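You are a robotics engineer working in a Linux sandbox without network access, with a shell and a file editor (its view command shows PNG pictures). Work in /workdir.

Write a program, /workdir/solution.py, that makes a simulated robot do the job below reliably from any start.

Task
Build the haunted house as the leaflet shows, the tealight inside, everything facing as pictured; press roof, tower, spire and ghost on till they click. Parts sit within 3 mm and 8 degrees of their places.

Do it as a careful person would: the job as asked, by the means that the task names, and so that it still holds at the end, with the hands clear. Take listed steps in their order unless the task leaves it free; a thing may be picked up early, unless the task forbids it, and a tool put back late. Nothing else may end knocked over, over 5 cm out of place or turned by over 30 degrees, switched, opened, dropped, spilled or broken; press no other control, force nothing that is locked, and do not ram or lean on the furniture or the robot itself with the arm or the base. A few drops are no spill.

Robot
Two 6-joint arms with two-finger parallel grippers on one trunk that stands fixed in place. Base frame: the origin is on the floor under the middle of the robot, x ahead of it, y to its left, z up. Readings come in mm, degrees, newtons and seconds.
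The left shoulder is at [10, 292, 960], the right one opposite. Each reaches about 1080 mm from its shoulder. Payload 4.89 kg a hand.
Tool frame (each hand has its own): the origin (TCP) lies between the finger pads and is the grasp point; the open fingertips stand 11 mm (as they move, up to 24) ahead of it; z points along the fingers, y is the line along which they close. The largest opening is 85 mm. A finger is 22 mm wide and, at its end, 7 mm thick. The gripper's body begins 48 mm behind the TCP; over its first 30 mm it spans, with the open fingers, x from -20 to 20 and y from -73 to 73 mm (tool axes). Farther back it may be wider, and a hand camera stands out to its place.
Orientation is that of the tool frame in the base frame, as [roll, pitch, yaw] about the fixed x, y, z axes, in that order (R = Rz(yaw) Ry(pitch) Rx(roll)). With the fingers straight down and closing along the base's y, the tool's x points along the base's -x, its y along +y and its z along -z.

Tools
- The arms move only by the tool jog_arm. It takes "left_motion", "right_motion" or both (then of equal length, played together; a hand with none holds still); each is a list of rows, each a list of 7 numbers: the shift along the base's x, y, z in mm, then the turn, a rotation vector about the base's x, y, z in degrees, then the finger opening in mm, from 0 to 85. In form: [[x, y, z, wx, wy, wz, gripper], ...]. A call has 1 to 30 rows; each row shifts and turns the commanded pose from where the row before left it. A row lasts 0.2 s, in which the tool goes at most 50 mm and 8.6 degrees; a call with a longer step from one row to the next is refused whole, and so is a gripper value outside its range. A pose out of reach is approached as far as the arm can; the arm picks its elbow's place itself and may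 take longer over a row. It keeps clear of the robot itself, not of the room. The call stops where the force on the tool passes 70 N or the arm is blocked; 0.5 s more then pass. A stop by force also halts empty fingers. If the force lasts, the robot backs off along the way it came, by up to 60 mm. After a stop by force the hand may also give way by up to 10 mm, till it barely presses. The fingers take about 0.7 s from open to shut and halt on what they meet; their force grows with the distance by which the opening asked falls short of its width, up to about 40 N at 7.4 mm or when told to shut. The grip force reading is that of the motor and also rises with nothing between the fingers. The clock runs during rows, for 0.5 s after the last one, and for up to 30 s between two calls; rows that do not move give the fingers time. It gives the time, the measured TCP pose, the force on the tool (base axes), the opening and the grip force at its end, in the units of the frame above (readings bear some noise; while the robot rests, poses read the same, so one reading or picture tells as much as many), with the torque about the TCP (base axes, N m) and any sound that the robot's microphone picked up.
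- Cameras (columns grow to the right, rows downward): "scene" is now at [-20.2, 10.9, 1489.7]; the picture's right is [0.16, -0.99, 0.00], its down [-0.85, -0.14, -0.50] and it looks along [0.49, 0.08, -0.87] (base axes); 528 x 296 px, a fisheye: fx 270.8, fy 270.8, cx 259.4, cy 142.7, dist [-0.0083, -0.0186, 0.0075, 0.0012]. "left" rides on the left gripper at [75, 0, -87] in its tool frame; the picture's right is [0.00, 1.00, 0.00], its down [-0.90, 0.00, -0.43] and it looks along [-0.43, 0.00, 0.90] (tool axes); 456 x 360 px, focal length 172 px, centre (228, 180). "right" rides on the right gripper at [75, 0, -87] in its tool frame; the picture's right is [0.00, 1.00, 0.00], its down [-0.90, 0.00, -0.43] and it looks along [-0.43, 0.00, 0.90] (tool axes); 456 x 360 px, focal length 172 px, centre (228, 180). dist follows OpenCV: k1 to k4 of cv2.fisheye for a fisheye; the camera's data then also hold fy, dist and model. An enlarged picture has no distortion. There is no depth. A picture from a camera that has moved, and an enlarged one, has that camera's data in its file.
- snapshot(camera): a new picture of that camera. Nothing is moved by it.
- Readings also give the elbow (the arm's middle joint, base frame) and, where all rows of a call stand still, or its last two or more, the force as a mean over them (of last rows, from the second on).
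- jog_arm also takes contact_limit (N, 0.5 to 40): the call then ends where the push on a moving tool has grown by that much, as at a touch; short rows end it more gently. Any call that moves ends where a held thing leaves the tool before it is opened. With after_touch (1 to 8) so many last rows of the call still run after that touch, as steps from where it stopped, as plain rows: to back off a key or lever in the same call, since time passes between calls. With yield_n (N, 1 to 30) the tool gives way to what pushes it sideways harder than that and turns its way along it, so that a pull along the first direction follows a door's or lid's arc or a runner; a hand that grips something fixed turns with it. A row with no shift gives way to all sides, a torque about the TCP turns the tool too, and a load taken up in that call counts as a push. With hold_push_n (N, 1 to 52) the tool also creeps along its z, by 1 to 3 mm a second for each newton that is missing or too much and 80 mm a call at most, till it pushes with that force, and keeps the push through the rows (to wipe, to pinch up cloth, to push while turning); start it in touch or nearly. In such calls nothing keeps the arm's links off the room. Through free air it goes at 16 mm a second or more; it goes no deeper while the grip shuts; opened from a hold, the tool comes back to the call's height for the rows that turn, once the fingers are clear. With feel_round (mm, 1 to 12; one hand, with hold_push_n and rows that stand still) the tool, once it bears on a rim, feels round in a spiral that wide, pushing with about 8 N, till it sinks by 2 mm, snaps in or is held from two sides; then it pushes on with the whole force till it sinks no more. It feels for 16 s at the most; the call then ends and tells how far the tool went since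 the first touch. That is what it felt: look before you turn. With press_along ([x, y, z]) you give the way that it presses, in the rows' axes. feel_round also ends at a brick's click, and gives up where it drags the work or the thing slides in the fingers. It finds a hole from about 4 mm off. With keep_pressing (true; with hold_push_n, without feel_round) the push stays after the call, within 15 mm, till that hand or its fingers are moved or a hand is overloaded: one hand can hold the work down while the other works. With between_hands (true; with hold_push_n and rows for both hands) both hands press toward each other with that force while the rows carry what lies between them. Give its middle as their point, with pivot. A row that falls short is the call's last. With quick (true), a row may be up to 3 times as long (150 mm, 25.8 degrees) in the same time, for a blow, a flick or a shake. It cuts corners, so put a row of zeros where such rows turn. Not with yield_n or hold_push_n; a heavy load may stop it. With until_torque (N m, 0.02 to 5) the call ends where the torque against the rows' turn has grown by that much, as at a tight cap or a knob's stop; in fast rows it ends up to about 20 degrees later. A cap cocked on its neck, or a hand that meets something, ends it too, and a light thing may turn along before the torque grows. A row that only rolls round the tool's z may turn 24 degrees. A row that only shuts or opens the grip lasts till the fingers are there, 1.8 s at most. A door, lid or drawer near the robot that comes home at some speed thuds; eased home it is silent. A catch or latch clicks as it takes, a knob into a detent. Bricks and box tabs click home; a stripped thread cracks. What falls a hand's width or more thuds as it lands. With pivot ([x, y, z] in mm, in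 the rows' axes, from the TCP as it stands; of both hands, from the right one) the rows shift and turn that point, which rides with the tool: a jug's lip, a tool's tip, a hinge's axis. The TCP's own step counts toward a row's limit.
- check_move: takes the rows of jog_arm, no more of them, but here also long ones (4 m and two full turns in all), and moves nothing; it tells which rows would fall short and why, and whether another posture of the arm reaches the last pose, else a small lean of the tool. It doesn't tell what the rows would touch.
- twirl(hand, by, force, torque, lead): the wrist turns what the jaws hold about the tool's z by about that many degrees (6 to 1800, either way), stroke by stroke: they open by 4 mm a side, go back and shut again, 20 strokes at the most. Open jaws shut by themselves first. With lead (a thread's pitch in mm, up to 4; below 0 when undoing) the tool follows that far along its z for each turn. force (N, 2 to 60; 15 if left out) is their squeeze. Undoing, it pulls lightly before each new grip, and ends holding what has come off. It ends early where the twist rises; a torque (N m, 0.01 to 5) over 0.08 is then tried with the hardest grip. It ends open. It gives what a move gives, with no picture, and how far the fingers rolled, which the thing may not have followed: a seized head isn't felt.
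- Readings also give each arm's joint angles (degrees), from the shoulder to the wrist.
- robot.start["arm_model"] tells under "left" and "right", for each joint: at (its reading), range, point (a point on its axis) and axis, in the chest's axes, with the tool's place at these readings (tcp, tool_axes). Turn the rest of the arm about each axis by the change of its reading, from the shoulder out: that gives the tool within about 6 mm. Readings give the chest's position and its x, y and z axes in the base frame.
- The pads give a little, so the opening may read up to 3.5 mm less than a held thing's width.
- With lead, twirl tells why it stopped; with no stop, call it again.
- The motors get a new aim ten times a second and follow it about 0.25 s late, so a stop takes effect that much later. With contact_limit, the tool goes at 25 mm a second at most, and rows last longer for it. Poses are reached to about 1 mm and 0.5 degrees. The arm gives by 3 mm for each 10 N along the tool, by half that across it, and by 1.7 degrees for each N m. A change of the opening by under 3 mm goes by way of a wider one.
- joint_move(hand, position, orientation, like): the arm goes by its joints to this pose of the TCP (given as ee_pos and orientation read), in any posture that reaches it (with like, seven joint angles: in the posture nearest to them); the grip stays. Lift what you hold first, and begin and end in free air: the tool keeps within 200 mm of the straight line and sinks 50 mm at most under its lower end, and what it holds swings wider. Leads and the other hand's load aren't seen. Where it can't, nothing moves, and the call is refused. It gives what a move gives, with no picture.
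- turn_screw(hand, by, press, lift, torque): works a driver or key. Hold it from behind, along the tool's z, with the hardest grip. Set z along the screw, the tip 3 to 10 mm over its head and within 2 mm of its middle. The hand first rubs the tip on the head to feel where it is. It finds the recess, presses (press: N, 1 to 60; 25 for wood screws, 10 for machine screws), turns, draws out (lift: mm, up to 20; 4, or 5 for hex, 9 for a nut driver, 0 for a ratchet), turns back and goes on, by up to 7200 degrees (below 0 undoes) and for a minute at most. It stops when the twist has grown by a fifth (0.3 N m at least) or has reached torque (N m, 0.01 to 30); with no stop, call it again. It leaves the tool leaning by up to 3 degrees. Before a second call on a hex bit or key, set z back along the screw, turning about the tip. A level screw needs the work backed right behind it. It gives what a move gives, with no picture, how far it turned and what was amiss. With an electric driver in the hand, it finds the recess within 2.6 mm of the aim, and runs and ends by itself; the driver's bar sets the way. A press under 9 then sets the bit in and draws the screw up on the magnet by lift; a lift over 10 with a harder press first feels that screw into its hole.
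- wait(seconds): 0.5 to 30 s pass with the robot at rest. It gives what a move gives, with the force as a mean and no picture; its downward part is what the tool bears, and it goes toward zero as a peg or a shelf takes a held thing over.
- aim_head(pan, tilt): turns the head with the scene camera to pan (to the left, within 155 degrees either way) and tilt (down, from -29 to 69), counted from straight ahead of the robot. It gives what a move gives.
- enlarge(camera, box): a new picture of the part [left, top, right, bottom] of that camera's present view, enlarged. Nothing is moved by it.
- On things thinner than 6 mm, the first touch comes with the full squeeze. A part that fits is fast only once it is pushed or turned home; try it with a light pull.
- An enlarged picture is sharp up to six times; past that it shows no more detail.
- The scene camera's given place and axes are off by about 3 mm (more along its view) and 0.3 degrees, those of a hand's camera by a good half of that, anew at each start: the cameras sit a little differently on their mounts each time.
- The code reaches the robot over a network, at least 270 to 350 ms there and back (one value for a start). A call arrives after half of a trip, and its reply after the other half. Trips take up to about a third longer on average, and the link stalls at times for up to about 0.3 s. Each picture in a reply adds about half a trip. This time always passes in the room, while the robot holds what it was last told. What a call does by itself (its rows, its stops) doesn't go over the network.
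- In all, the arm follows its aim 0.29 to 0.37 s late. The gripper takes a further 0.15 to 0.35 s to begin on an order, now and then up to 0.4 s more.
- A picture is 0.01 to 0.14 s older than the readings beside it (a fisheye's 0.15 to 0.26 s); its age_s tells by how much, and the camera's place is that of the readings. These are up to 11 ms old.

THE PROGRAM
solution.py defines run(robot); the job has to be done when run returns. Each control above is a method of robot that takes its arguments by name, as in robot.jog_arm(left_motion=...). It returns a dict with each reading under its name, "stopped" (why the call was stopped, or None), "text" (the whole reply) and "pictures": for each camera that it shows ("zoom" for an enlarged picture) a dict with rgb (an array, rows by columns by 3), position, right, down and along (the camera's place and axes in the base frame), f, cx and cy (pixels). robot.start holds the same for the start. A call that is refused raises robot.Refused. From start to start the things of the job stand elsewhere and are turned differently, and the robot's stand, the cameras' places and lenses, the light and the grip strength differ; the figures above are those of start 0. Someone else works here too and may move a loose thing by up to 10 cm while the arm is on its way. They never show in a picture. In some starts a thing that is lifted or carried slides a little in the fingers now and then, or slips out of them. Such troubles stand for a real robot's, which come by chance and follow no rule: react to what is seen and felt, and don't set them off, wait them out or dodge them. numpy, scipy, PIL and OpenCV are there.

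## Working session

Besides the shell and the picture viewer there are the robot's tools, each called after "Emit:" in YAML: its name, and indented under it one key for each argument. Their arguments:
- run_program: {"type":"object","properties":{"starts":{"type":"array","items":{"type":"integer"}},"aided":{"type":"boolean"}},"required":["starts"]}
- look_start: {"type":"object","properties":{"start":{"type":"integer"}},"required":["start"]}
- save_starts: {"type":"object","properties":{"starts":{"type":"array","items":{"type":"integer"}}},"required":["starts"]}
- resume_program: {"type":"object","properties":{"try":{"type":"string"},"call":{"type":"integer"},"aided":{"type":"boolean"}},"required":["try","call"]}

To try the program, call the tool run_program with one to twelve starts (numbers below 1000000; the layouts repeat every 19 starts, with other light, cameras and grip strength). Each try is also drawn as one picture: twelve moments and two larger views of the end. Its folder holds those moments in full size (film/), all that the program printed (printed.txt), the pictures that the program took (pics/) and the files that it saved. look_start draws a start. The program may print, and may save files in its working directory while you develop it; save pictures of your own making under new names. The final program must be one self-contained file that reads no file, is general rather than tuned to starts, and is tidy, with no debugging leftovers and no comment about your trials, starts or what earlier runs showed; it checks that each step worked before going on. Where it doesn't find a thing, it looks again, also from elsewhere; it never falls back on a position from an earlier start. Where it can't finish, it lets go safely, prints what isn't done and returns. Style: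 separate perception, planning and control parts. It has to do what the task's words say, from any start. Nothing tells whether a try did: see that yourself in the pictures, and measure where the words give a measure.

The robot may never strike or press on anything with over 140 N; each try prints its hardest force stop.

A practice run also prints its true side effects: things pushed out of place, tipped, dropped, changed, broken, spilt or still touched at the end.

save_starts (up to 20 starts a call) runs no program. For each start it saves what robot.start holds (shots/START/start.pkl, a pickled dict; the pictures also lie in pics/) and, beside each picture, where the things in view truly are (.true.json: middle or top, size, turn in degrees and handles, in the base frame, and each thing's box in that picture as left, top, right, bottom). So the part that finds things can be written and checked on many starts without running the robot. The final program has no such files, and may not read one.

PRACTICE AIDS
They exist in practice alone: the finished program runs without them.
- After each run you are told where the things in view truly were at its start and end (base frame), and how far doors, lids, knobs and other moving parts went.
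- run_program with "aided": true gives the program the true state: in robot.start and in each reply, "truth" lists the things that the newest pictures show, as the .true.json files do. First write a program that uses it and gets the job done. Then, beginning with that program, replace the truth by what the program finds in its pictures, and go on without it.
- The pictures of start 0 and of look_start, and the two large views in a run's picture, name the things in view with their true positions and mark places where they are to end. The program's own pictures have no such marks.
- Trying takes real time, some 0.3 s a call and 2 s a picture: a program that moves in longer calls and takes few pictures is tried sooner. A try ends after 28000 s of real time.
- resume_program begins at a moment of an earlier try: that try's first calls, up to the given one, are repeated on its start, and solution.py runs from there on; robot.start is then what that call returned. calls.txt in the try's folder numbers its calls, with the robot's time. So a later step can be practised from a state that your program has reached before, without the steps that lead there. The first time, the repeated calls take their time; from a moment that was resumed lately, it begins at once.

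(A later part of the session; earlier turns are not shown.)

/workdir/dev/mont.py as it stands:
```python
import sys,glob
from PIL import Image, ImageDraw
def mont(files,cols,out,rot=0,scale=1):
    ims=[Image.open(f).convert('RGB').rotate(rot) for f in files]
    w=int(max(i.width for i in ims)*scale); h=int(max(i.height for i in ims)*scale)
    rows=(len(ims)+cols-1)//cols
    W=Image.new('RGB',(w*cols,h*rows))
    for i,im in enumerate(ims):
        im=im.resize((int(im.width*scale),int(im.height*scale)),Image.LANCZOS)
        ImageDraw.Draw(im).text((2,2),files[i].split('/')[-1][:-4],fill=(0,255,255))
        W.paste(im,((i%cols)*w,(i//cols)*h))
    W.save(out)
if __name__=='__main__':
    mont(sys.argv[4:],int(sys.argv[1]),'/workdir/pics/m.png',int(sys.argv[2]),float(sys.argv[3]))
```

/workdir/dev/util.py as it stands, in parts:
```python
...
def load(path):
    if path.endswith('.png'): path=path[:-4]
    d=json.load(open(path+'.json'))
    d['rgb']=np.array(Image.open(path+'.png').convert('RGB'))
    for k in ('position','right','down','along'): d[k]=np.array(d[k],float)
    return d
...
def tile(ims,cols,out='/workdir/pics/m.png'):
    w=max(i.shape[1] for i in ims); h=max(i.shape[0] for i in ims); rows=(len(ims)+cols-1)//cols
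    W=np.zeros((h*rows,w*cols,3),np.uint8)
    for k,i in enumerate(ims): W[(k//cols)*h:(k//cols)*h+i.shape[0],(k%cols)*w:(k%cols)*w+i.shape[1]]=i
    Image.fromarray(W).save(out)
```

View /workdir/pics/m.png

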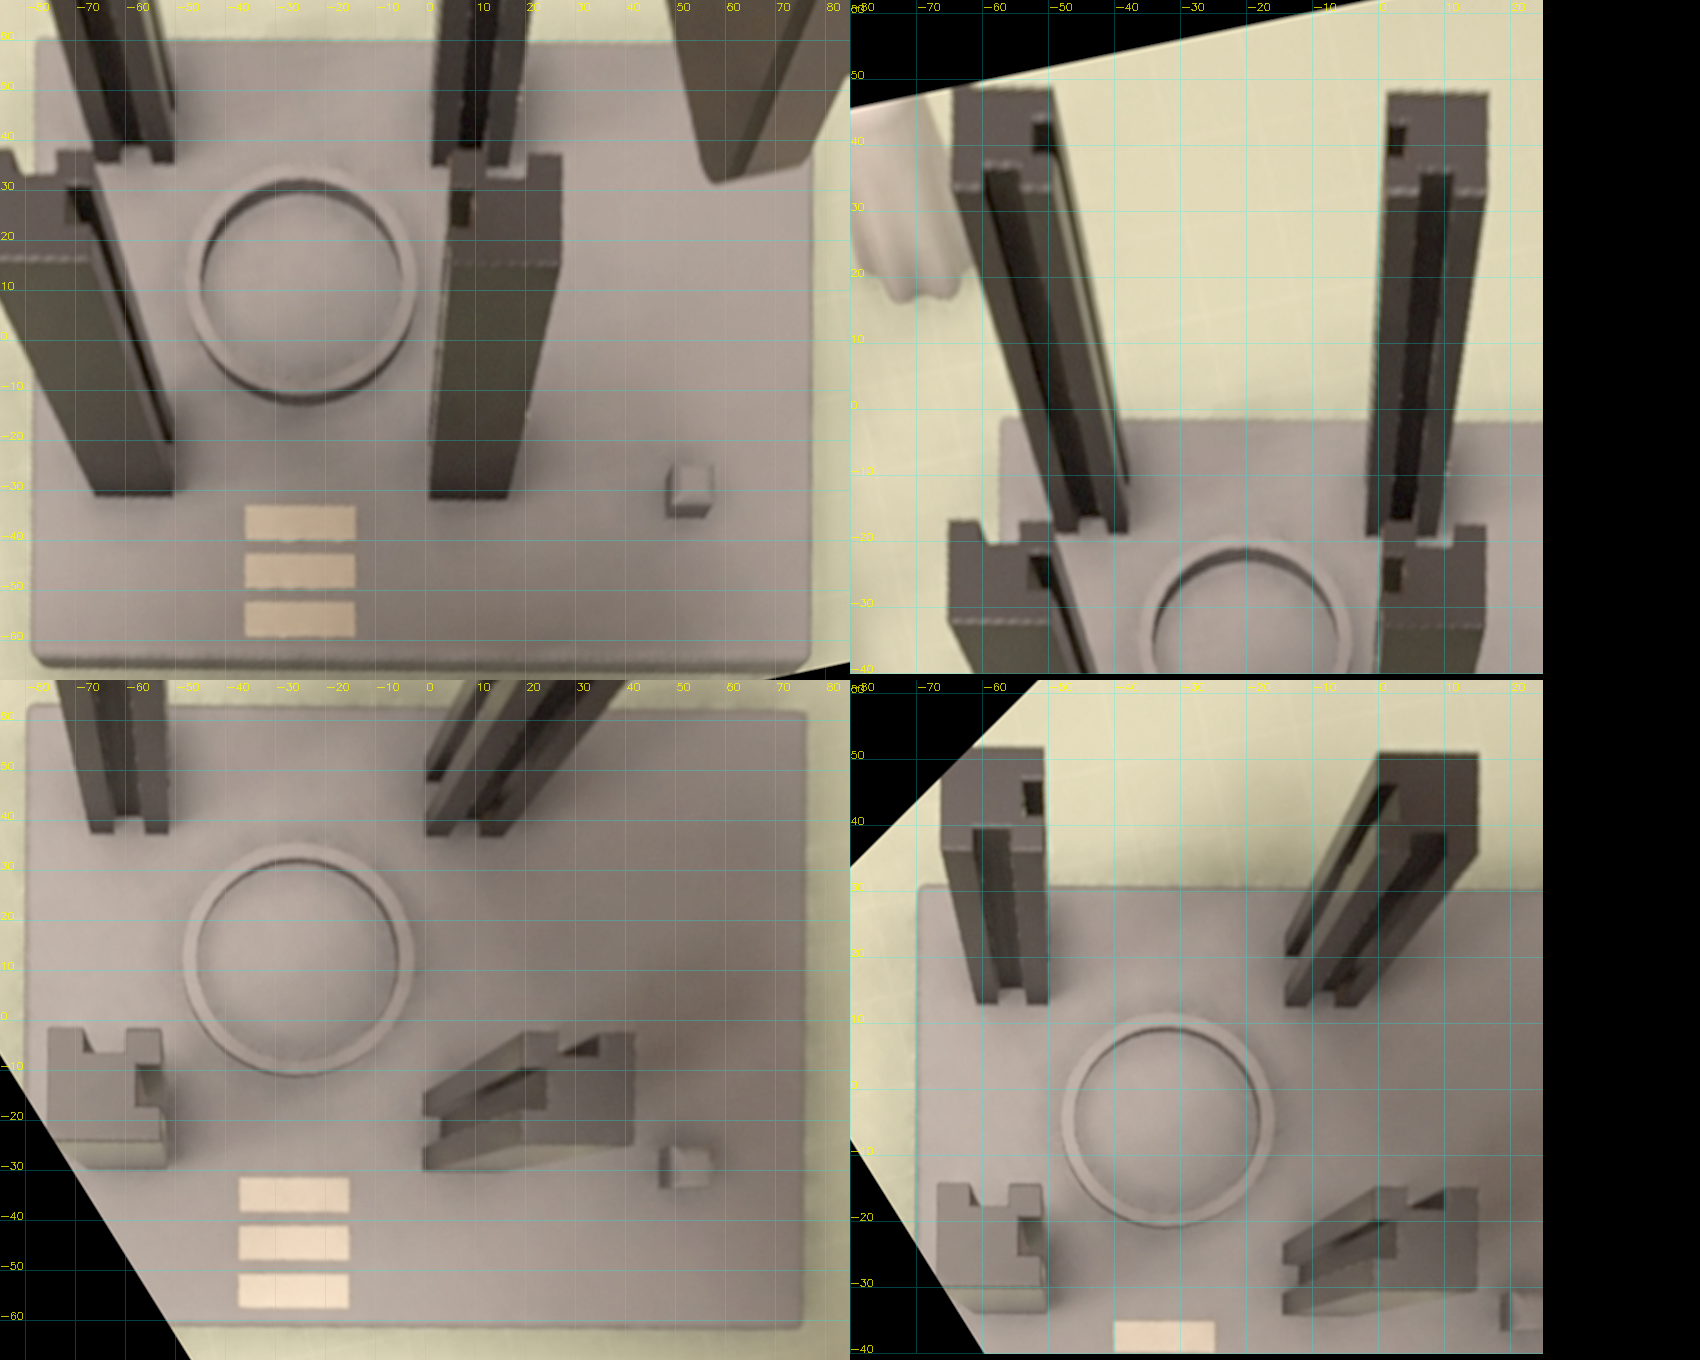

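```bash
cd /workdir; cat > dev/vis.py <<'EOF'
import numpy as np, cv2
from scipy.spatial import ConvexHull
from scipy.spatial.transform import Rotation

def frame(x=0.0,y=0.0,z=0.0,yaw=0.0):
    T=np.eye(4); c,s=np.cos(np.radians(yaw)),np.sin(np.radians(yaw))
    T[:2,:2]=[[c,-s],[s,c]]; T[:3,3]=x,y,z
    return T
def twist(v):
    T=np.eye(4); T[:3,:3]=Rotation.from_rotvec(v[3:],degrees=True).as_matrix(); T[:3,3]=v[:3]
    return T
def untwist(T):
    return np.r_[T[:3,3],Rotation.from_matrix(T[:3,:3]).as_rotvec(degrees=True)]
inv=np.linalg.inv
def apply(T,P): return np.asarray(P,float)@T[:3,:3].T+T[:3,3]
def yaw_of(T): return np.degrees(np.arctan2(T[1,0],T[0,0]))
def unit(v): return v/np.maximum(np.linalg.norm(v,axis=-1,keepdims=True),1e-9)

class Shape:
    def __init__(s,step=2.0):
        s.step=step; s.solids=[]; s.P=np.zeros((0,3)); s.D=np.zeros((0,3)); s.limbs=[]
    def solid(s,pts):
        pts=np.array(pts,float); s.solids.append((pts,np.unique(ConvexHull(pts).equations.round(5),axis=0)))
    def line(s,a,b,n=None):
        a,b=np.array(a,float),np.array(b,float)
        n=n or max(2,int(round(np.linalg.norm(b-a)/s.step)))
        m=min(0.3,1.0/np.linalg.norm(b-a))
        t=np.linspace(m,1-m,n)[:,None]
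        s.P=np.r_[s.P,a+t*(b-a)]; s.D=np.r_[s.D,np.tile(unit(b-a),(n,1))]
    def loop(s,pts,n=None):
        for a,b in zip(pts,np.roll(pts,-1,0)): s.line(a,b,n)
    def circle(s,r,z,c=(0,0),n=None):
        a=np.linspace(0,2*np.pi,n or max(10,int(2*np.pi*r/s.step)),endpoint=False)
        s.P=np.r_[s.P,np.c_[c[0]+r*np.cos(a),c[1]+r*np.sin(a),z+0*a]]; s.D=np.r_[s.D,np.c_[-np.sin(a),np.cos(a),0*a]]
    def block(s,lo,hi,edges='tbs',n=None):
        s.solid(np.r_[lo,hi])
        if 'b' in edges: s.loop(lo,n)
        if 't' in edges: s.loop(hi,n)
        if 's' in edges:
            for a,b in zip(lo,hi): s.line(a,b,n)
    def lathe(s,prof,c=(0,0),n=None,limbs=True):
        a=np.linspace(0,2*np.pi,16,endpoint=False)
        for (r0,z0),(r1,z1) in zip(prof,prof[1:]):
            s.solid([(c[0]+max(r,.05)*np.cos(t),c[1]+max(r,.05)*np.sin(t),z) for r,z in ((r0,z0),(r1,z1)) for t in a])
            L=np.hypot(r1-r0,z1-z0); k=n or max(1,int(round(L/s.step)))
            if limbs:
                for t in (np.arange(k)+.5)/k: s.limbs.append((c[0],c[1],r0+t*(r1-r0),z0+t*(z1-z0),(z1-z0)/L,(r0-r1)/L))
    def outline(s,eye,keep=False):
        if not s.limbs: return s.P,s.D
        cx,cy,r,z,nr,nz=np.array(s.limbs).T
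        rho=np.hypot(eye[0]-cx,eye[1]-cy); phi=np.arctan2(eye[1]-cy,eye[0]-cx)
        c=(nr*r-nz*(eye[2]-z))/np.maximum(nr*rho,1e-6); ok=np.abs(c)<0.97
        P,D=[s.P],[s.D]
        for sg in (1,-1):
            a=phi+sg*np.arccos(np.clip(c,-1,1))
            p=np.c_[cx+r*np.cos(a),cy+r*np.sin(a),z]; n=np.c_[nr*np.cos(a),nr*np.sin(a),nz]
            d=unit(np.cross(n,p-eye))
            if keep: p[~ok]=np.nan; P.append(p); D.append(d)
            else: P.append(p[ok]); D.append(d[ok])
        return np.concatenate(P),np.concatenate(D)
    def hides(s,eye,P,margin=-0.12):
        hid=np.zeros(len(P),bool); d=P-eye
        for _,E in s.solids:
            f=E[:,:3]@eye+E[:,3]-margin; g=d@E[:,:3].T
            g=np.where(np.abs(g)<1e-9,1e-9,g); t=-f/g
            hid|=np.where(g<0,t,0).max(1)<np.where(g>0,t,1).min(1).clip(None,1)
        return hid
def sq(hx,hy,z,c=(0,0)):
    return np.array([(c[0]+a*hx,c[1]+b*hy,z) for a,b in ((-1,-1),(1,-1),(1,1),(-1,1))])

class View:
    def __init__(s,p):
        s.rgb=p['rgb']; s.f=p['f']; s.c=np.array([p['cx'],p['cy']])-0.5
        s.T=np.eye(4); s.T[:3,:3]=Rotation.from_matrix(np.array([p['right'],p['down'],p['along']]).T).as_matrix(); s.T[:3,3]=p['position']
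        s.img=cv2.GaussianBlur(s.rgb.astype(np.float32),(0,0),0.8)
    def pix(s,C): return s.c+s.f*C[...,:2]/C[...,2:]
    def inside(s,uv,m=3):
        h,w=s.rgb.shape[:2]
        return (uv[...,0]>m)&(uv[...,0]<w-1-m)&(uv[...,1]>m)&(uv[...,1]<h-1-m)
    def samples(s,shape,M,keep=False):
        """M: part in the camera's frame"""
        eye=inv(M)[:3,3]
        P,D=shape.outline(eye,keep)
        C=apply(M,P); uv=s.pix(C); t=unit(s.pix(apply(M,P+0.01*D))-uv)
        ok=(C[:,2]>20)&s.inside(uv)&~shape.hides(eye,P)
        return P,uv,t,ok
    def edges(s,uv,t,reach):
        n=np.c_[-t[:,1],t[:,0]]
        k=np.arange(-int(reach*1.5)-3,int(reach*1.5)+4)
        acc=0
        for a in (-2,0,2):
            g=(uv[:,None]+k[None,:,None]*n[:,None]+a*t[:,None]).astype(np.float32)
            acc=acc+cv2.remap(s.img,g[...,0],g[...,1],cv2.INTER_LINEAR,borderMode=cv2.BORDER_REPLICATE)/3
        mag=np.linalg.norm(acc[:,2:]-acc[:,:-2],axis=2)
        rel=mag/(acc[:,1:-1].mean(2)+25)
        peak=(mag[:,1:-1]>=mag[:,2:])&(mag[:,1:-1]>mag[:,:-2])
        st=rel[:,1:-1]**2/(rel[:,1:-1]**2+0.15**2)
        kk=k[2:-2]
        i=np.argmax(peak*st*np.exp(-0.5*(kk/reach)**2),1); r=np.arange(len(uv))
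        a,b,c=mag[r,i],mag[r,i+1],mag[r,i+2]
        off=kk[i]+np.clip(0.5*(a-c)/np.minimum(a-2*b+c,-1e-6),-.5,.5)
        return uv+off[:,None]*n,n,st[r,i]*peak[r,i]

def bundle(items,p0,sig,reaches=(12,8,5,3,2,2),verbose=False):
    """items: (view, f(p)->(shape,M))"""
    p=np.array(p0,float); sig=np.array(sig,float)
    for reach in reaches:
        R=[];J=[];W=[]
        for v,f in items:
            sh,M=f(p); P,uv,t,ok=v.samples(sh,M,True)
            if ok.sum()<3: continue
            q,n,w=v.edges(uv[ok],t[ok],reach)
            R.append(((q-uv[ok])*n).sum(1)); W.append(w); Jv=[]
            for i in range(len(p)):
                dp=p.copy(); dp[i]+=0.01; sh2,M2=f(dp)
                P2,_=sh2.outline(inv(M2)[:3,3],True)
                Jv.append(np.nan_to_num(((v.pix(apply(M2,P2[ok]))-uv[ok])*n).sum(1)/0.01))
            J.append(np.array(Jv).T)
        r,Jm,w=np.concatenate(R),np.concatenate(J),np.concatenate(W)
        d=np.zeros(len(p))
        for c in (reach,reach*.6,reach*.4,reach*.4):
            e=r-Jm@d; ww=w/(1+(e/c)**2)**2
            H=(Jm.T*ww)@Jm+np.diag(1/sig**2); d=np.linalg.solve(H,(Jm.T*ww)@r-(p-p0)/sig**2)
        p+=d
    e=r-Jm@d
    if verbose: print('n',len(r),'good',np.mean((np.abs(e)<1.2)&(w>.3)).round(2),'rms',np.sqrt((ww*e*e).sum()/ww.sum()).round(2),[float(np.median(np.abs(x)).round(2)) for x in R])
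    return p,np.sqrt(np.diag(inv(H)))
def overlay(v,sh,M,scale=2,gamma=0.7):
    im=cv2.resize((255*(v.rgb/255.)**gamma).astype(np.uint8),None,fx=scale,fy=scale,interpolation=cv2.INTER_CUBIC)
    P,uv,t,ok=v.samples(sh,M)
    for u in uv[ok]: cv2.circle(im,tuple(int(round(x)) for x in ((u+.5)*scale-.5)*8),8,(255,0,0),-1,cv2.LINE_AA,3)
    return im
EOF
cat > dev/m2.py <<'EOF'
import sys; sys.path.insert(0,'/workdir/dev')
from util import *
from vis import *
from functools import lru_cache
np.set_printoptions(precision=2,suppress=True,linewidth=150)
names='hx hy zp pi po s0 s1 sd ri ro zr gx gy gh gz top sw sy sp sh'.split()
g0=[-26,10,8,25.5,41,30.4,35.6,28.6,20.5,23,11,52,-30,4,14,80,11,-35.5,9.5,3.5]
@lru_cache(200)
def base(g):
    hx,hy,zp,pi,po,s0,s1,sd,ri,ro,zr,gx,gy,gh,gz,top,sw,sy,sp,sh=g
    s=Shape(); s.block(sq(78,62,0),sq(78,62,zp),'t',30)
    for a in (-1,1):
        for b in (-1,1):
            o=np.array([(pi,pi),(s0,pi),(s0,sd),(s1,sd),(s1,pi),(po,pi),(po,po),(pi,po),(pi,s1),(sd,s1),(sd,s0),(pi,s0)])*[a,b]+[hx,hy]
            s.loop(np.c_[o,[top]*12],4)
            for i in (0,5,6,7): s.line([*o[i],zp],[*o[i],top],20)
            for i in (5,6): s.line([*o[i],zp],[*o[i+1],zp],5)
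            c=(hx+a*(pi+po)/2,hy+b*(pi+po)/2); h=(po-pi)/2
            s.solid(np.r_[sq(h,h,zp,c),sq(h,h,top,c)])
    s.circle(ri,zr,(hx,hy),50); s.circle(ro,zr,(hx,hy),50)
    s.block(sq(gh,gh,zp,(gx,gy)),sq(gh,gh,gz,(gx,gy)),'tbs',3)
    for k in range(3): s.loop(sq(sw,sh,zp+.3,(hx,sy-k*sp)),6)
    return s
d='runs/005_start1/pics/'
V=[View(load(d+n+'_zoom')) for n in ('005','011','020','024','045','051')]
def mk(v):
    return lambda p:(base(tuple(p[10:])),inv(v.T@twist(p[4:10]))@frame(*p[:4]))
it=[(v,mk(v)) for v in V]
p0=np.r_[688,-236,740,-102,np.zeros(6),g0]
p,s=bundle(it,p0,np.r_[5,5,.01,3,3,3,3,.3,.3,.3,[.001]*len(g0)],verbose=True)
print(p[:10])
p,s=bundle(it,p,np.r_[5,5,.01,3,3,3,3,.3,.3,.3,[.5]*len(g0)],(4,3,2,2,2),verbose=True)
print(p[:10],s[:10]); print(dict(zip(names,p[10:].round(2).tolist())))
tile([overlay(v,*f(p)) for v,f in it[:6:5]],2)
EOF
time python3 dev/m2.py
```

```text
n 4120 good 0.63 rms 0.47 [0.84, 0.9, 0.68, 0.94, 0.84, 0.66]
[ 687.58 -238.7   740.   -102.36   -0.99    1.62    1.23   -0.03   -0.19   -0.06]
n 4127 good 0.78 rms 0.33 [0.33, 0.35, 0.27, 0.41, 0.32, 0.39]
[ 687.77 -237.    740.   -102.42   -0.95    0.34    2.47   -0.27   -0.17   -0.02] [0.06 0.07 0.01 0.02 0.07 0.15 0.24 0.02 0.02 0.01]
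{'hx': -24.28, 'hy': 10.2, 'zp': 9.26, 'pi': 25.22, 'po': 40.74, 's0': 30.19, 's1': 35.79, 'sd': 28.5, 'ri': 21.01, 'ro': 22.69, 'zr': 10.01, 'gx': 51.64, 'gy': -29.75, 'gh': 3.95, 'gz': 15.05, 'top': 78.73, 'sw': 10.82, 'sy': -35.33, 'sp': 9.5, 'sh': 3.34}
real	0m6.990s
user	0m7.710s
sys	0m0.342s
```

View /workdir/pics/m.png

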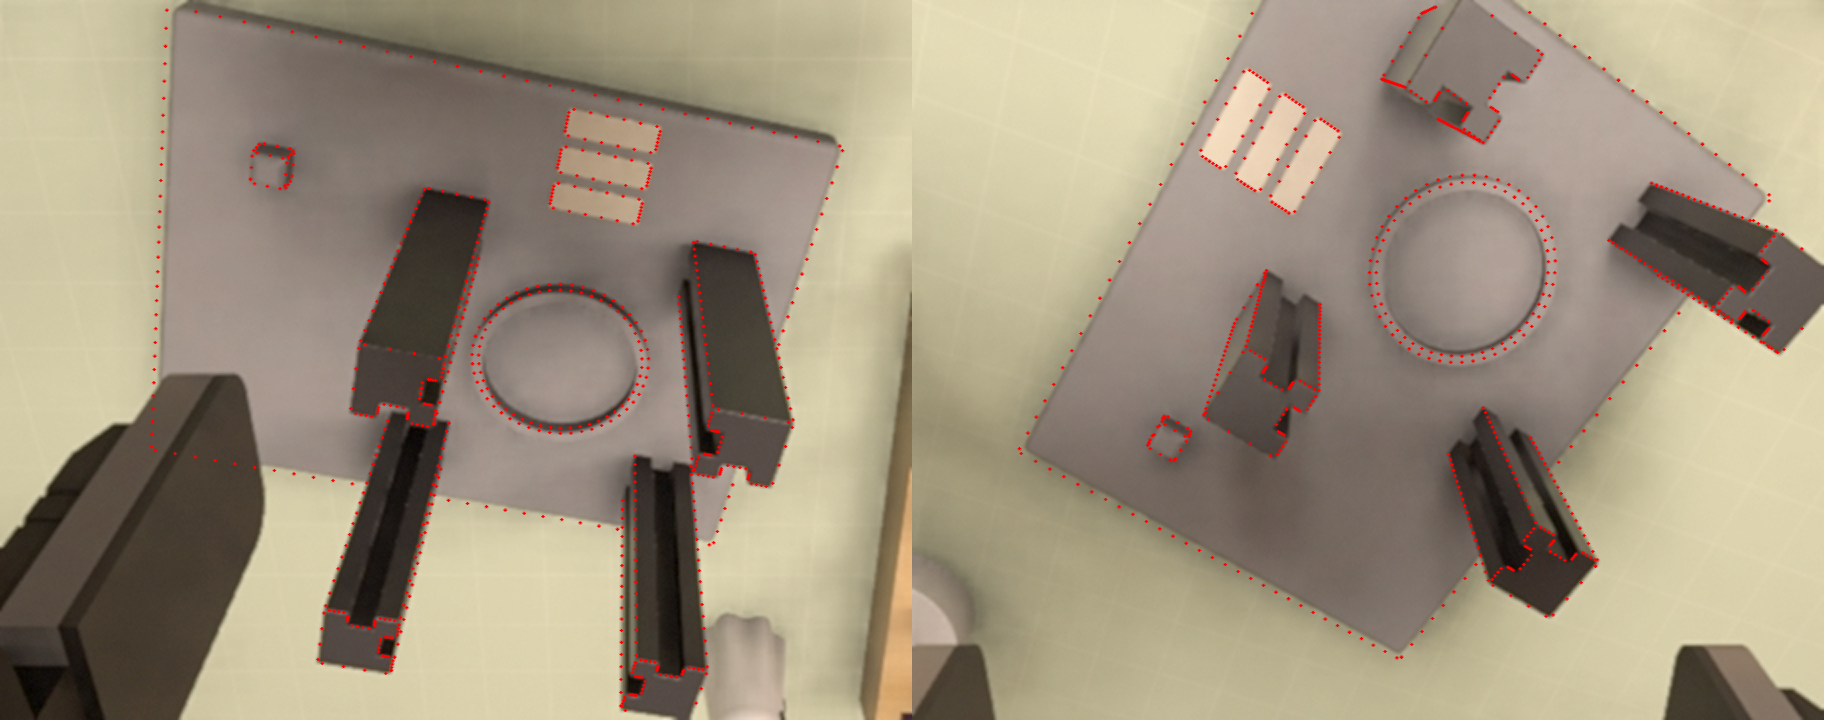

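```bash
cd /workdir; cat > dev/m2.py <<'EOF'
import sys; sys.path.insert(0,'/workdir/dev')
from util import *
from vis import *
from functools import lru_cache
np.set_printoptions(precision=2,suppress=True,linewidth=150)
names='hx hy zp pi po s0 s1 sd ri ro zr gx gy gh gz top sw sy sp sh px py ze'.split()
g0=[-25,10,10,25.25,40.75,30.2,35.8,28.5,20,22.7,13,51,-30,4,16,80,11,-35.5,9.5,3.4,77,61,9.5]
@lru_cache(200)
def base(g):
    hx,hy,zp,pi,po,s0,s1,sd,ri,ro,zr,gx,gy,gh,gz,top,sw,sy,sp,sh,px,py,ze=g
    s=Shape(); s.block(sq(px,py,0),sq(px,py,ze),'t',30)
    for a in (-1,1):
        for b in (-1,1):
            o=np.array([(pi,pi),(s0,pi),(s0,sd),(s1,sd),(s1,pi),(po,pi),(po,po),(pi,po),(pi,s1),(sd,s1),(sd,s0),(pi,s0)])*[a,b]+[hx,hy]
            s.loop(np.c_[o,[top]*12],4)
            for i in (0,5,6,7): s.line([*o[i],zp],[*o[i],top],20)
            for i in (5,6): s.line([*o[i],zp],[*o[i+1],zp],5)
            c=(hx+a*(pi+po)/2,hy+b*(pi+po)/2); h=(po-pi)/2
            s.solid(np.r_[sq(h,h,zp,c),sq(h,h,top,c)])
    s.circle(ri,zr,(hx,hy),50); s.circle(ro,zr,(hx,hy),50)
    s.block(sq(gh,gh,zp,(gx,gy)),sq(gh,gh,gz,(gx,gy)),'tbs',3)
    for k in range(3): s.loop(sq(sw,sh,zp+.3,(hx,sy-k*sp)),6)
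    return s
d='runs/005_start1/pics/'
V=[View(load(d+n+'_zoom')) for n in ('005','011','020','024','045','051')]
def mk(v):
    return lambda p:(base(tuple(p[10:])),inv(v.T@twist(p[4:10]))@frame(*p[:4]))
it=[(v,mk(v)) for v in V]
p0=np.r_[687.7,-237.5,739,-102.4,-0.95,0.34,2.47,-0.27,-0.17,-0.02,g0]
p,s=bundle(it,p0,np.r_[5,5,3,3,3,3,3,.3,.3,.3,[.001]*len(g0)],(5,3,2,2),verbose=True)
print(p[:10])
sg=np.r_[5,5,3,3,3,3,3,.3,.3,.3,[.5]*len(g0)]; sg[10+15]=.001
p,s=bundle(it,p,sg,(4,3,2,2,2,2,2),verbose=True)
print(p[:10],s[:10]); print(dict(zip(names,p[10:].round(2).tolist())))
tile([overlay(v,*f(p)) for v,f in it[1:4:2]],2)
EOF
time python3 dev/m2.py
```

```text
n 4129 good 0.74 rms 0.36 [0.42, 0.57, 0.32, 0.56, 0.39, 0.45]
[ 687.81 -237.74  738.91 -102.43   -0.64    0.82    2.47   -0.14   -0.25   -0.05]
n 4131 good 0.83 rms 0.31 [0.28, 0.25, 0.23, 0.29, 0.25, 0.33]
[ 687.94 -236.64  738.68 -102.42   -0.98    0.29    2.57   -0.28   -0.16   -0.01] [0.04 0.05 2.06 0.02 0.06 0.89 1.86 0.02 0.01 0.01]
{'hx': -23.89, 'hy': 10.11, 'zp': 10.65, 'pi': 25.21, 'po': 40.74, 's0': 30.19, 's1': 35.81, 'sd': 28.5, 'ri': 21.02, 'ro': 21.32, 'zr': 12.57, 'gx': 51.93, 'gy': -29.85, 'gh': 3.98, 'gz': 16.63, 'top': 80.0, 'sw': 10.81, 'sy': -35.41, 'sp': 9.49, 'sh': 3.34, 'px': 77.65, 'py': 61.65, 'ze': 9.54}
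real	0m6.311s
user	0m7.554s
sys	0m0.158s
```

```bash
cd /workdir; cat > dev/head.py <<'EOF'
import numpy as np, time
from scipy.spatial.transform import Rotation as Rot
D = Rot.from_euler('xyz',[180,0,180],degrees=True)
CAMP=np.array([75,0,-87.]); CAMR=np.array([[0,1,0],[-.9028,0,-.4302],[-.4302,0,.9028]])
CMD={}
def pose(r, h):
    return np.array(r[h+'_ee_pos']), Rot.from_euler('xyz', r[h+'_orientation'], degrees=True)

def move(robot, r, h, p, R, g=85, still=1, **kw):
    p0,R0 = CMD.get(h) or pose(r,h)
    d = np.array(p)-p0; w = (R*R0.inv()).as_rotvec(degrees=True)
    n = int(max(1,np.ceil(np.linalg.norm(d)/45), np.ceil(np.linalg.norm(w)/8)))
    rows=[list(d/n)+list(w/n)+[g]]*n+[[0]*6+[g]]*still
    for i in range(0,len(rows),30):
        r = robot.jog_arm(**{h+'_motion':rows[i:i+30]},**kw)
    CMD[h]=(np.array(p,float),R)
    print('move',r['t'],np.round(p,1),r[h+'_ee_pos'],r[h+'_orientation'],r[h+'_gripper_width'],r['stopped'])
    return r
def zoom(robot,r,h,X,size):
    p,R=pose(r,h)
    c=CAMR@(R.inv().apply(np.array(X)-p)-CAMP)
    u=228+172*c[0]/c[2]; v=180+172*c[1]/c[2]
    w=max(38,172*size/c[2]/2*456/360); hh=w*360/456
    u=np.clip(u,w,456-w); v=np.clip(v,hh,360-hh)
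    return robot.enlarge(camera=h,box=[int(u-w),int(v-hh),int(u+w),int(v+hh)])
def look_pose(X,dist,yaw,pitch,up=20):
    """tool turned by yaw, pitched; X lies 'up' degrees above the camera's axis"""
    R=Rot.from_euler('z',yaw,degrees=True)*Rot.from_euler('y',-pitch,degrees=True)*D
    d=CAMR.T@np.array([0,-np.sin(np.radians(up)),np.cos(np.radians(up))])
    cam=np.array(X)-R.apply(d)*dist
    return cam-R.apply(CAMP),R
EOF
cat dev/head.py > solution.py; cat >> solution.py <<'EOF'
def run(robot):
    r = robot.start
    r = move(robot,r,'left',[500,250,1080],D)
    for i in range(4):
        r=robot.wait(seconds=0.5); print(r['t'],r['left_ee_pos'],r['left_orientation'])
    # side views from in front of the table
    R=Rot.from_euler('y',-45,degrees=True)*D
    r=move(robot,r,'right',[500,-400,950],R)
    for i in range(3):
        r=robot.wait(seconds=0.5); print(r['t'],r['right_ee_pos'],r['right_orientation'])
    r=move(robot,r,'right',[470,-400,850],R,still=4)
    zoom(robot,r,'right',[599,-486,768],110)
    zoom(robot,r,'right',[589,-366,757],50)
    r=move(robot,r,'right',[460,-288,840],R,still=4)
    zoom(robot,r,'right',[542,-288,770],75)
    zoom(robot,r,'right',[589,-366,757],50)
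    zoom(robot,r,'right',[688,-250,770],120)
    r=move(robot,r,'right',[460,-486,840],R,still=4)
    zoom(robot,r,'right',[599,-486,768],110)
    r=move(robot,r,'right',[500,-400,950],R)
    r=move(robot,r,'right',[770,-374,900],R,still=4)
    zoom(robot,r,'right',[807,-374,762],60)
    r=move(robot,r,'right',[600,-200,1000],D,still=4)
    # the right fingers from the left camera
    RL=Rot.from_euler('z',-90,degrees=True)*Rot.from_euler('y',-64.5,degrees=True)*D
    r=move(robot,r,'left',[600,-20,1060],RL,still=4)
    for yaw in (0,90):
        for g in (85,38,4):
            r=move(robot,r,'right',[600,-200,1000],Rot.from_euler('z',-yaw,degrees=True)*D,g,still=8)
            zoom(robot,r,'left',[600,-200,1040],200)
            if yaw==0: robot.snapshot(camera='right')
EOF
```

```text
(no output)
```

Emit:
run_program:
  starts: [1]

```text
start 1: the program ran to its end; ended at 60 s after 38 calls; force stops 0; side effects: none; picture: runs/006_start1/film.png
truly, at the start (base frame, mm): house base middle [688.0, -236.0, 780.0], turned -102.0 degrees; door wall middle [688.0, -88.0, 778.0], turned -90.0 degrees; window wall middle [733.0, -88.0, 778.0], turned -90.0 degrees; window wall middle [778.0, -88.0, 778.0], turned -90.0 degrees; window wall middle [823.0, -88.0, 778.0], turned -90.0 degrees; battery tealight middle [589.0, -366.0, 757.0], turned 7.0 degrees; house roof middle [599.0, -486.0, 768.0], turned 34.0 degrees; house tower middle [807.0, -374.0, 762.0], turned 96.0 degrees; tower spire middle [542.0, -288.0, 770.0], turned -62.0 degrees; yard ghost middle [815.0, -163.0, 761.0], turned -174.0 degrees; grinning pumpkin middle [636.0, 72.0, 755.0], turned -76.0 degrees; top hat middle [631.0, 157.0, 753.0], turned -90.0 degrees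; toy candle middle [738.0, 102.0, 770.0], turned -90.0 degrees; raven middle [610.0, 234.0, 757.0], turned -102.0 degrees; picket fence middle [781.0, 64.0, 766.0], turned -90.0 degrees; picket fence middle [781.0, 140.0, 766.0], turned -90.0 degrees
truly, at the end (base frame, mm): house base middle [688.0, -236.0, 780.0], turned -102.0 degrees; door wall middle [688.0, -88.0, 778.0], turned -90.0 degrees; window wall middle [733.0, -88.0, 778.0], turned -90.0 degrees; window wall middle [778.0, -88.0, 778.0], turned -90.0 degrees; window wall middle [823.0, -88.0, 778.0], turned -90.0 degrees; battery tealight middle [589.0, -366.0, 757.0], turned 7.0 degrees; house roof middle [599.0, -486.0, 768.0], turned 34.0 degrees; house tower middle [807.0, -374.0, 762.0], turned 96.0 degrees; tower spire middle [542.0, -288.0, 770.0], turned -62.0 degrees; yard ghost middle [815.0, -163.0, 761.0], turned -174.0 degrees; grinning pumpkin middle [636.0, 72.0, 755.0], turned -76.0 degrees; toy candle middle [738.0, 102.0, 770.0], turned -90.0 degrees; top hat middle [631.0, 157.0, 753.0], turned -90.0 degrees; picket fence middle [781.0, 64.0, 766.0], turned -90.0 degrees; grave cross middle [836.0, 64.0, 779.0], turned -90.0 degrees; picket fence middle [781.0, 140.0, 766.0], turned -90.0 degrees
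move 2.1 [ 500  250 1080] [498.1, 250.3, 1079.0] [-179.9, 0.0, -180.0] 85.0 None
3.3 [498.0, 250.3, 1079.0] [180.0, 0.0, -180.0]
4.6 [498.0, 250.3, 1079.0] [180.0, 0.0, -180.0]
5.9 [498.0, 250.3, 1079.0] [180.0, 0.0, -180.0]
7.2 [498.0, 250.3, 1079.0] [180.0, 0.0, -180.0]
move 9.6 [ 500 -400  950] [501.6, -397.7, 949.9] [-179.8, 44.9, -179.9] 85.3 None
10.9 [501.7, -397.9, 950.0] [-179.8, 44.8, 180.0]
12.2 [501.7, -397.9, 949.9] [-179.8, 44.8, 180.0]
13.4 [501.7, -397.9, 949.9] [-179.8, 44.8, 180.0]
move 14.8 [ 470 -400  850] [486.6, -398.4, 902.5] [-179.8, 44.9, -179.9] 85.3 None
move 18.0 [ 460 -288  840] [475.7, -290.2, 895.2] [-179.8, 44.8, 180.0] 85.3 None
move 20.7 [ 460 -486  840] [476.8, -351.3, 894.3] [-179.9, 44.8, -179.9] 85.3 None
move 23.2 [ 500 -400  950] [514.3, -262.7, 1002.9] [-179.8, 44.8, 180.0] 85.3 None
move 26.3 [ 770 -374  900] [784.8, -236.8, 956.0] [-179.8, 44.8, 180.0] 85.3 None
move 29.8 [ 600 -200 1000] [617.5, -61.8, 1055.2] [179.9, 0.0, 179.9] 85.3 None
move 34.3 [ 600  -20 1060] [599.7, -20.3, 1058.6] [-179.7, 64.6, 90.4] 85.0 None
move 37.1 [ 600 -200 1000] [617.5, -62.1, 1055.1] [179.9, 0.0, 179.9] 85.3 None
move 41.5 [ 600 -200 1000] [617.5, -62.1, 1055.2] [179.9, 0.0, 179.9] 37.9 None
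move 45.8 [ 600 -200 1000] [617.5, -62.1, 1055.2] [179.9, 0.0, 179.9] 3.7 None
move 51.7 [ 600 -200 1000] [616.5, -63.6, 1053.5] [179.9, 0.1, 90.2] 84.8 None
move 55.5 [ 600 -200 1000] [616.5, -63.6, 1053.4] [179.9, 0.1, 90.2] 38.0 None
move 59.3 [ 600 -200 1000] [616.5, -63.6, 1053.4] [179.9, 0.1, 90.2] 4.4 None
```

```bash
cd /workdir; ls runs/006_start1/pics/*.png | tr '\n' ' '; python3 dev/mont.py 4 180 1 $(ls runs/006_start1/pics/*zoom.png runs/006_start1/pics/0[1-9]*right.png)
```

```text
runs/006_start1/pics/000_left.png runs/006_start1/pics/000_right.png runs/006_start1/pics/000_scene.png runs/006_start1/pics/013_zoom.png runs/006_start1/pics/014_zoom.png runs/006_start1/pics/017_zoom.png runs/006_start1/pics/018_zoom.png runs/006_start1/pics/019_zoom.png runs/006_start1/pics/021_zoom.png runs/006_start1/pics/025_zoom.png runs/006_start1/pics/030_zoom.png runs/006_start1/pics/031_right.png runs/006_start1/pics/034_zoom.png runs/006_start1/pics/035_right.png runs/006_start1/pics/037_zoom.png runs/006_start1/pics/038_right.png runs/006_start1/pics/041_zoom.png runs/006_start1/pics/043_zoom.png runs/006_start1/pics/046_zoom.png 
```

View /workdir/pics/m.png

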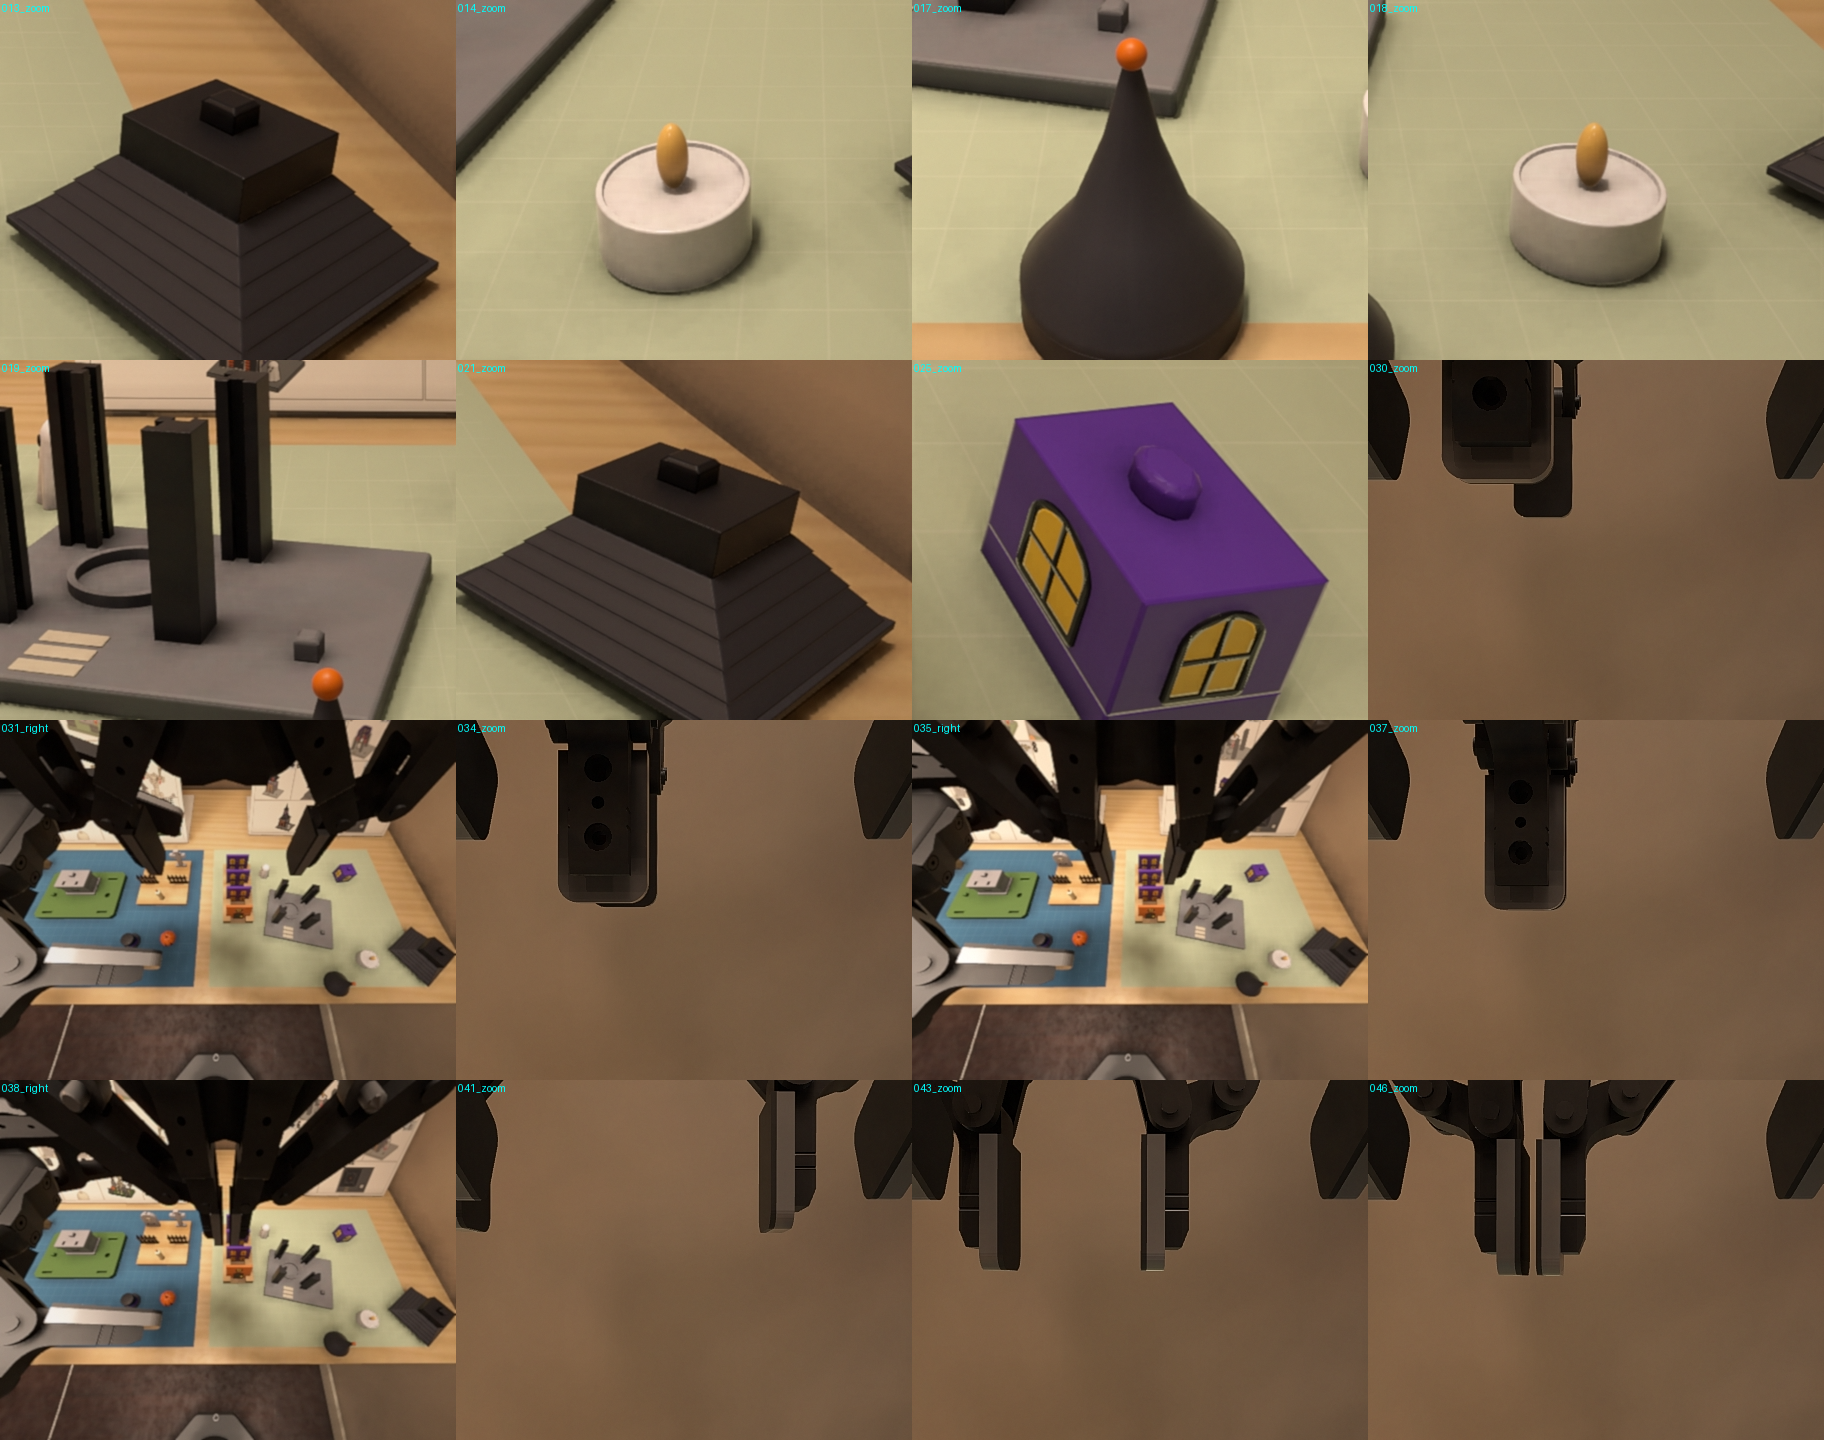

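```bash
cd /workdir; cat > dev/m3.py <<'EOF'
import sys; sys.path.insert(0,'/workdir/dev')
from util import *
from vis import *
from functools import lru_cache
np.set_printoptions(precision=2,suppress=True,linewidth=150)
# shift the fix along tool z so that the table is at 740
dl=np.array([-0.98,0.29,2.57,-0.28,-0.16,-0.01]); dl[:3]-=1.32*np.array([0,-.4302,.9028])
print(dl)
FIX=twist(dl)
A='runs/005_start1/pics/'; B='runs/006_start1/pics/'
def roof(g):
    e,z0,z1,b,zb0,zb1,pg,zp,sk=g
    s=Shape(); s.block(sq(e,e,z0),sq(e,e,z1),'tb',25); s.solid(np.r_[sq(e,e,z1),sq(b,b,zb0)]); s.block(sq(b,b,zb0),sq(b,b,zb1),'tbs',12)
    s.block(sq(pg,pg,zb1),sq(pg,pg,zp),'tbs',4); s.block(sq(sk,sk,0),sq(sk,sk,z0),'b',20)
    return s
def tower(g):
    h,z,r,zp=g
    s=Shape(); s.block(sq(h,h,0),sq(h,h,z),'tbs',15); s.lathe([(r,z),(r,zp)],n=4); s.circle(r,zp,n=16); s.circle(r,z,n=16)
    return s
def tea(g):
    r,z,rf,zf=g
    s=Shape(); s.lathe([(r,0),(r,z)],n=8); s.circle(r,z,n=50); s.circle(r,0,n=50)
    s.lathe([(rf*np.sin(a),zf-7.5*np.cos(a)) for a in np.linspace(0.2,np.pi-.1,12)],n=1)
    return s
def spire(g):
    r,z,r1,z1,r2,z2,r3,z3,rb,zb=g
    s=Shape(); s.lathe([(r,0),(r,z),(r1,z1),(r2,z2),(r3,z3)],n=8); s.circle(r,z,n=60); s.circle(r,0,n=60)
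    s.lathe([(rb*np.sin(a),zb-rb*np.cos(a)) for a in np.linspace(0.5,np.pi-.1,12)],n=1)
    return s
def wall(g):
    w,t,h=g
    s=Shape(); s.block(sq(w,t,15),sq(w,t,h),'ts',15); return s
def ghost(g):
    r0,r1,zc=g
    s=Shape(); s.lathe([(r0,10),(r1,zc)],n=8); s.lathe([(r1*np.cos(a),zc+r1*np.sin(a)) for a in np.linspace(0,1.5,10)],n=1); return s
jobs=dict(
 roof=(roof,[46,4,6,20,36,50,5.5,57,43],[599,-486,740,34],[A+'015',A+'028',A+'047',B+'013',B+'021']),
 tower=(tower,[17,38,5,45],[807,-374,740,96],[A+'016',A+'029',A+'034',A+'040',B+'025']),
 tea=(tea,[19,18,3.7,26.5],[589,-366,740,0],[A+'007',A+'014',A+'026',A+'039',A+'046',B+'014',B+'018']),
 spire=(spire,[24,10,13,24,6,40,2,55,3,57],[542,-288,740,0],[A+'008',A+'041',A+'048',A+'055',B+'017']),
 wall=(wall,[28,2.2,70],[823,-88,743,-90],[A+'012',A+'025',A+'033',A+'053']),
 ghost=(ghost,[12,9.5,31.5],[815,-163,740,0],[A+'021',A+'030',A+'035',A+'056']))
ims=[]
for k,(fn,g0,x0,files) in jobs.items():
    fn=lru_cache(100)(fn)
    V=[View(load(f+'_zoom')) for f in files]
    it=[(v,(lambda p,v=v:(fn(tuple(p[4:])),inv(v.T@FIX)@frame(*p[:4])))) for v in V]
    p,s=bundle(it,np.r_[x0,g0],np.r_[2,2,.01,2,[1.5]*len(g0)],(14,12,10,8,6,5,4,3,2,2),verbose=True)
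    print(k,p,s)
    ims+=[overlay(v,*f(p),scale=1) for v,f in (it[0],it[-1])]
tile(ims,4)
EOF
time python3 dev/m3.py
```

```text
[-0.98  0.86  1.38 -0.28 -0.16 -0.01]
n 1178 good 0.75 rms 0.42 [0.62, 0.28, 0.73, 0.54, 0.62]
roof [ 599.3  -485.88  740.     34.49   45.81    1.71    8.65   21.76   34.88   48.81    5.94   56.01   44.47] [0.03 0.02 0.01 0.05 0.03 0.11 0.06 0.03 0.07 0.05 0.04 0.09 0.1 ]
n 737 good 0.71 rms 0.46 [0.34, 0.71, 0.65, 0.9, 0.91]
tower [ 806.62 -374.45  740.     95.83   16.89   38.2     5.02   43.75] [0.02 0.02 0.01 0.08 0.01 0.04 0.03 0.1 ]
n 720 good 0.67 rms 0.46 [0.95, 0.35, 0.63, 1.2, 0.3, 1.02, 0.94]
tea [ 589.47 -365.84  740.      0.     18.79   17.84    3.94   26.19] [0.02 0.02 0.01 2.   0.02 0.05 0.05 0.18]
n 702 good 0.7 rms 0.4 [0.33, 1.09, 0.37, 0.28, 0.85]
spire [ 542.15 -288.46  740.      0.     23.9     9.84   12.95   24.02    6.29   40.68    2.57   55.14    3.1    60.9 ] [0.02 0.02 0.01 2.   0.02 0.08 0.27 0.54 0.22 0.67 0.38 1.45 0.03 0.09]
n 314 good 0.88 rms 0.36 [0.35, 0.36, 0.59, 0.5]
wall [823.34 -88.58 743.   -90.15  27.95   2.44  70.15] [0.03 0.05 0.01 0.08 0.04 0.03 0.06]
n 92 good 0.53 rms 0.36 [0.69, 0.7, 0.28, 0.71]
ghost [ 814.65 -164.18  740.      0.     12.66   10.42   31.89] [0.07 0.06 0.01 2.   0.18 0.09 0.22]
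real	0m9.381s
user	0m9.048s
sys	0m0.330s
```

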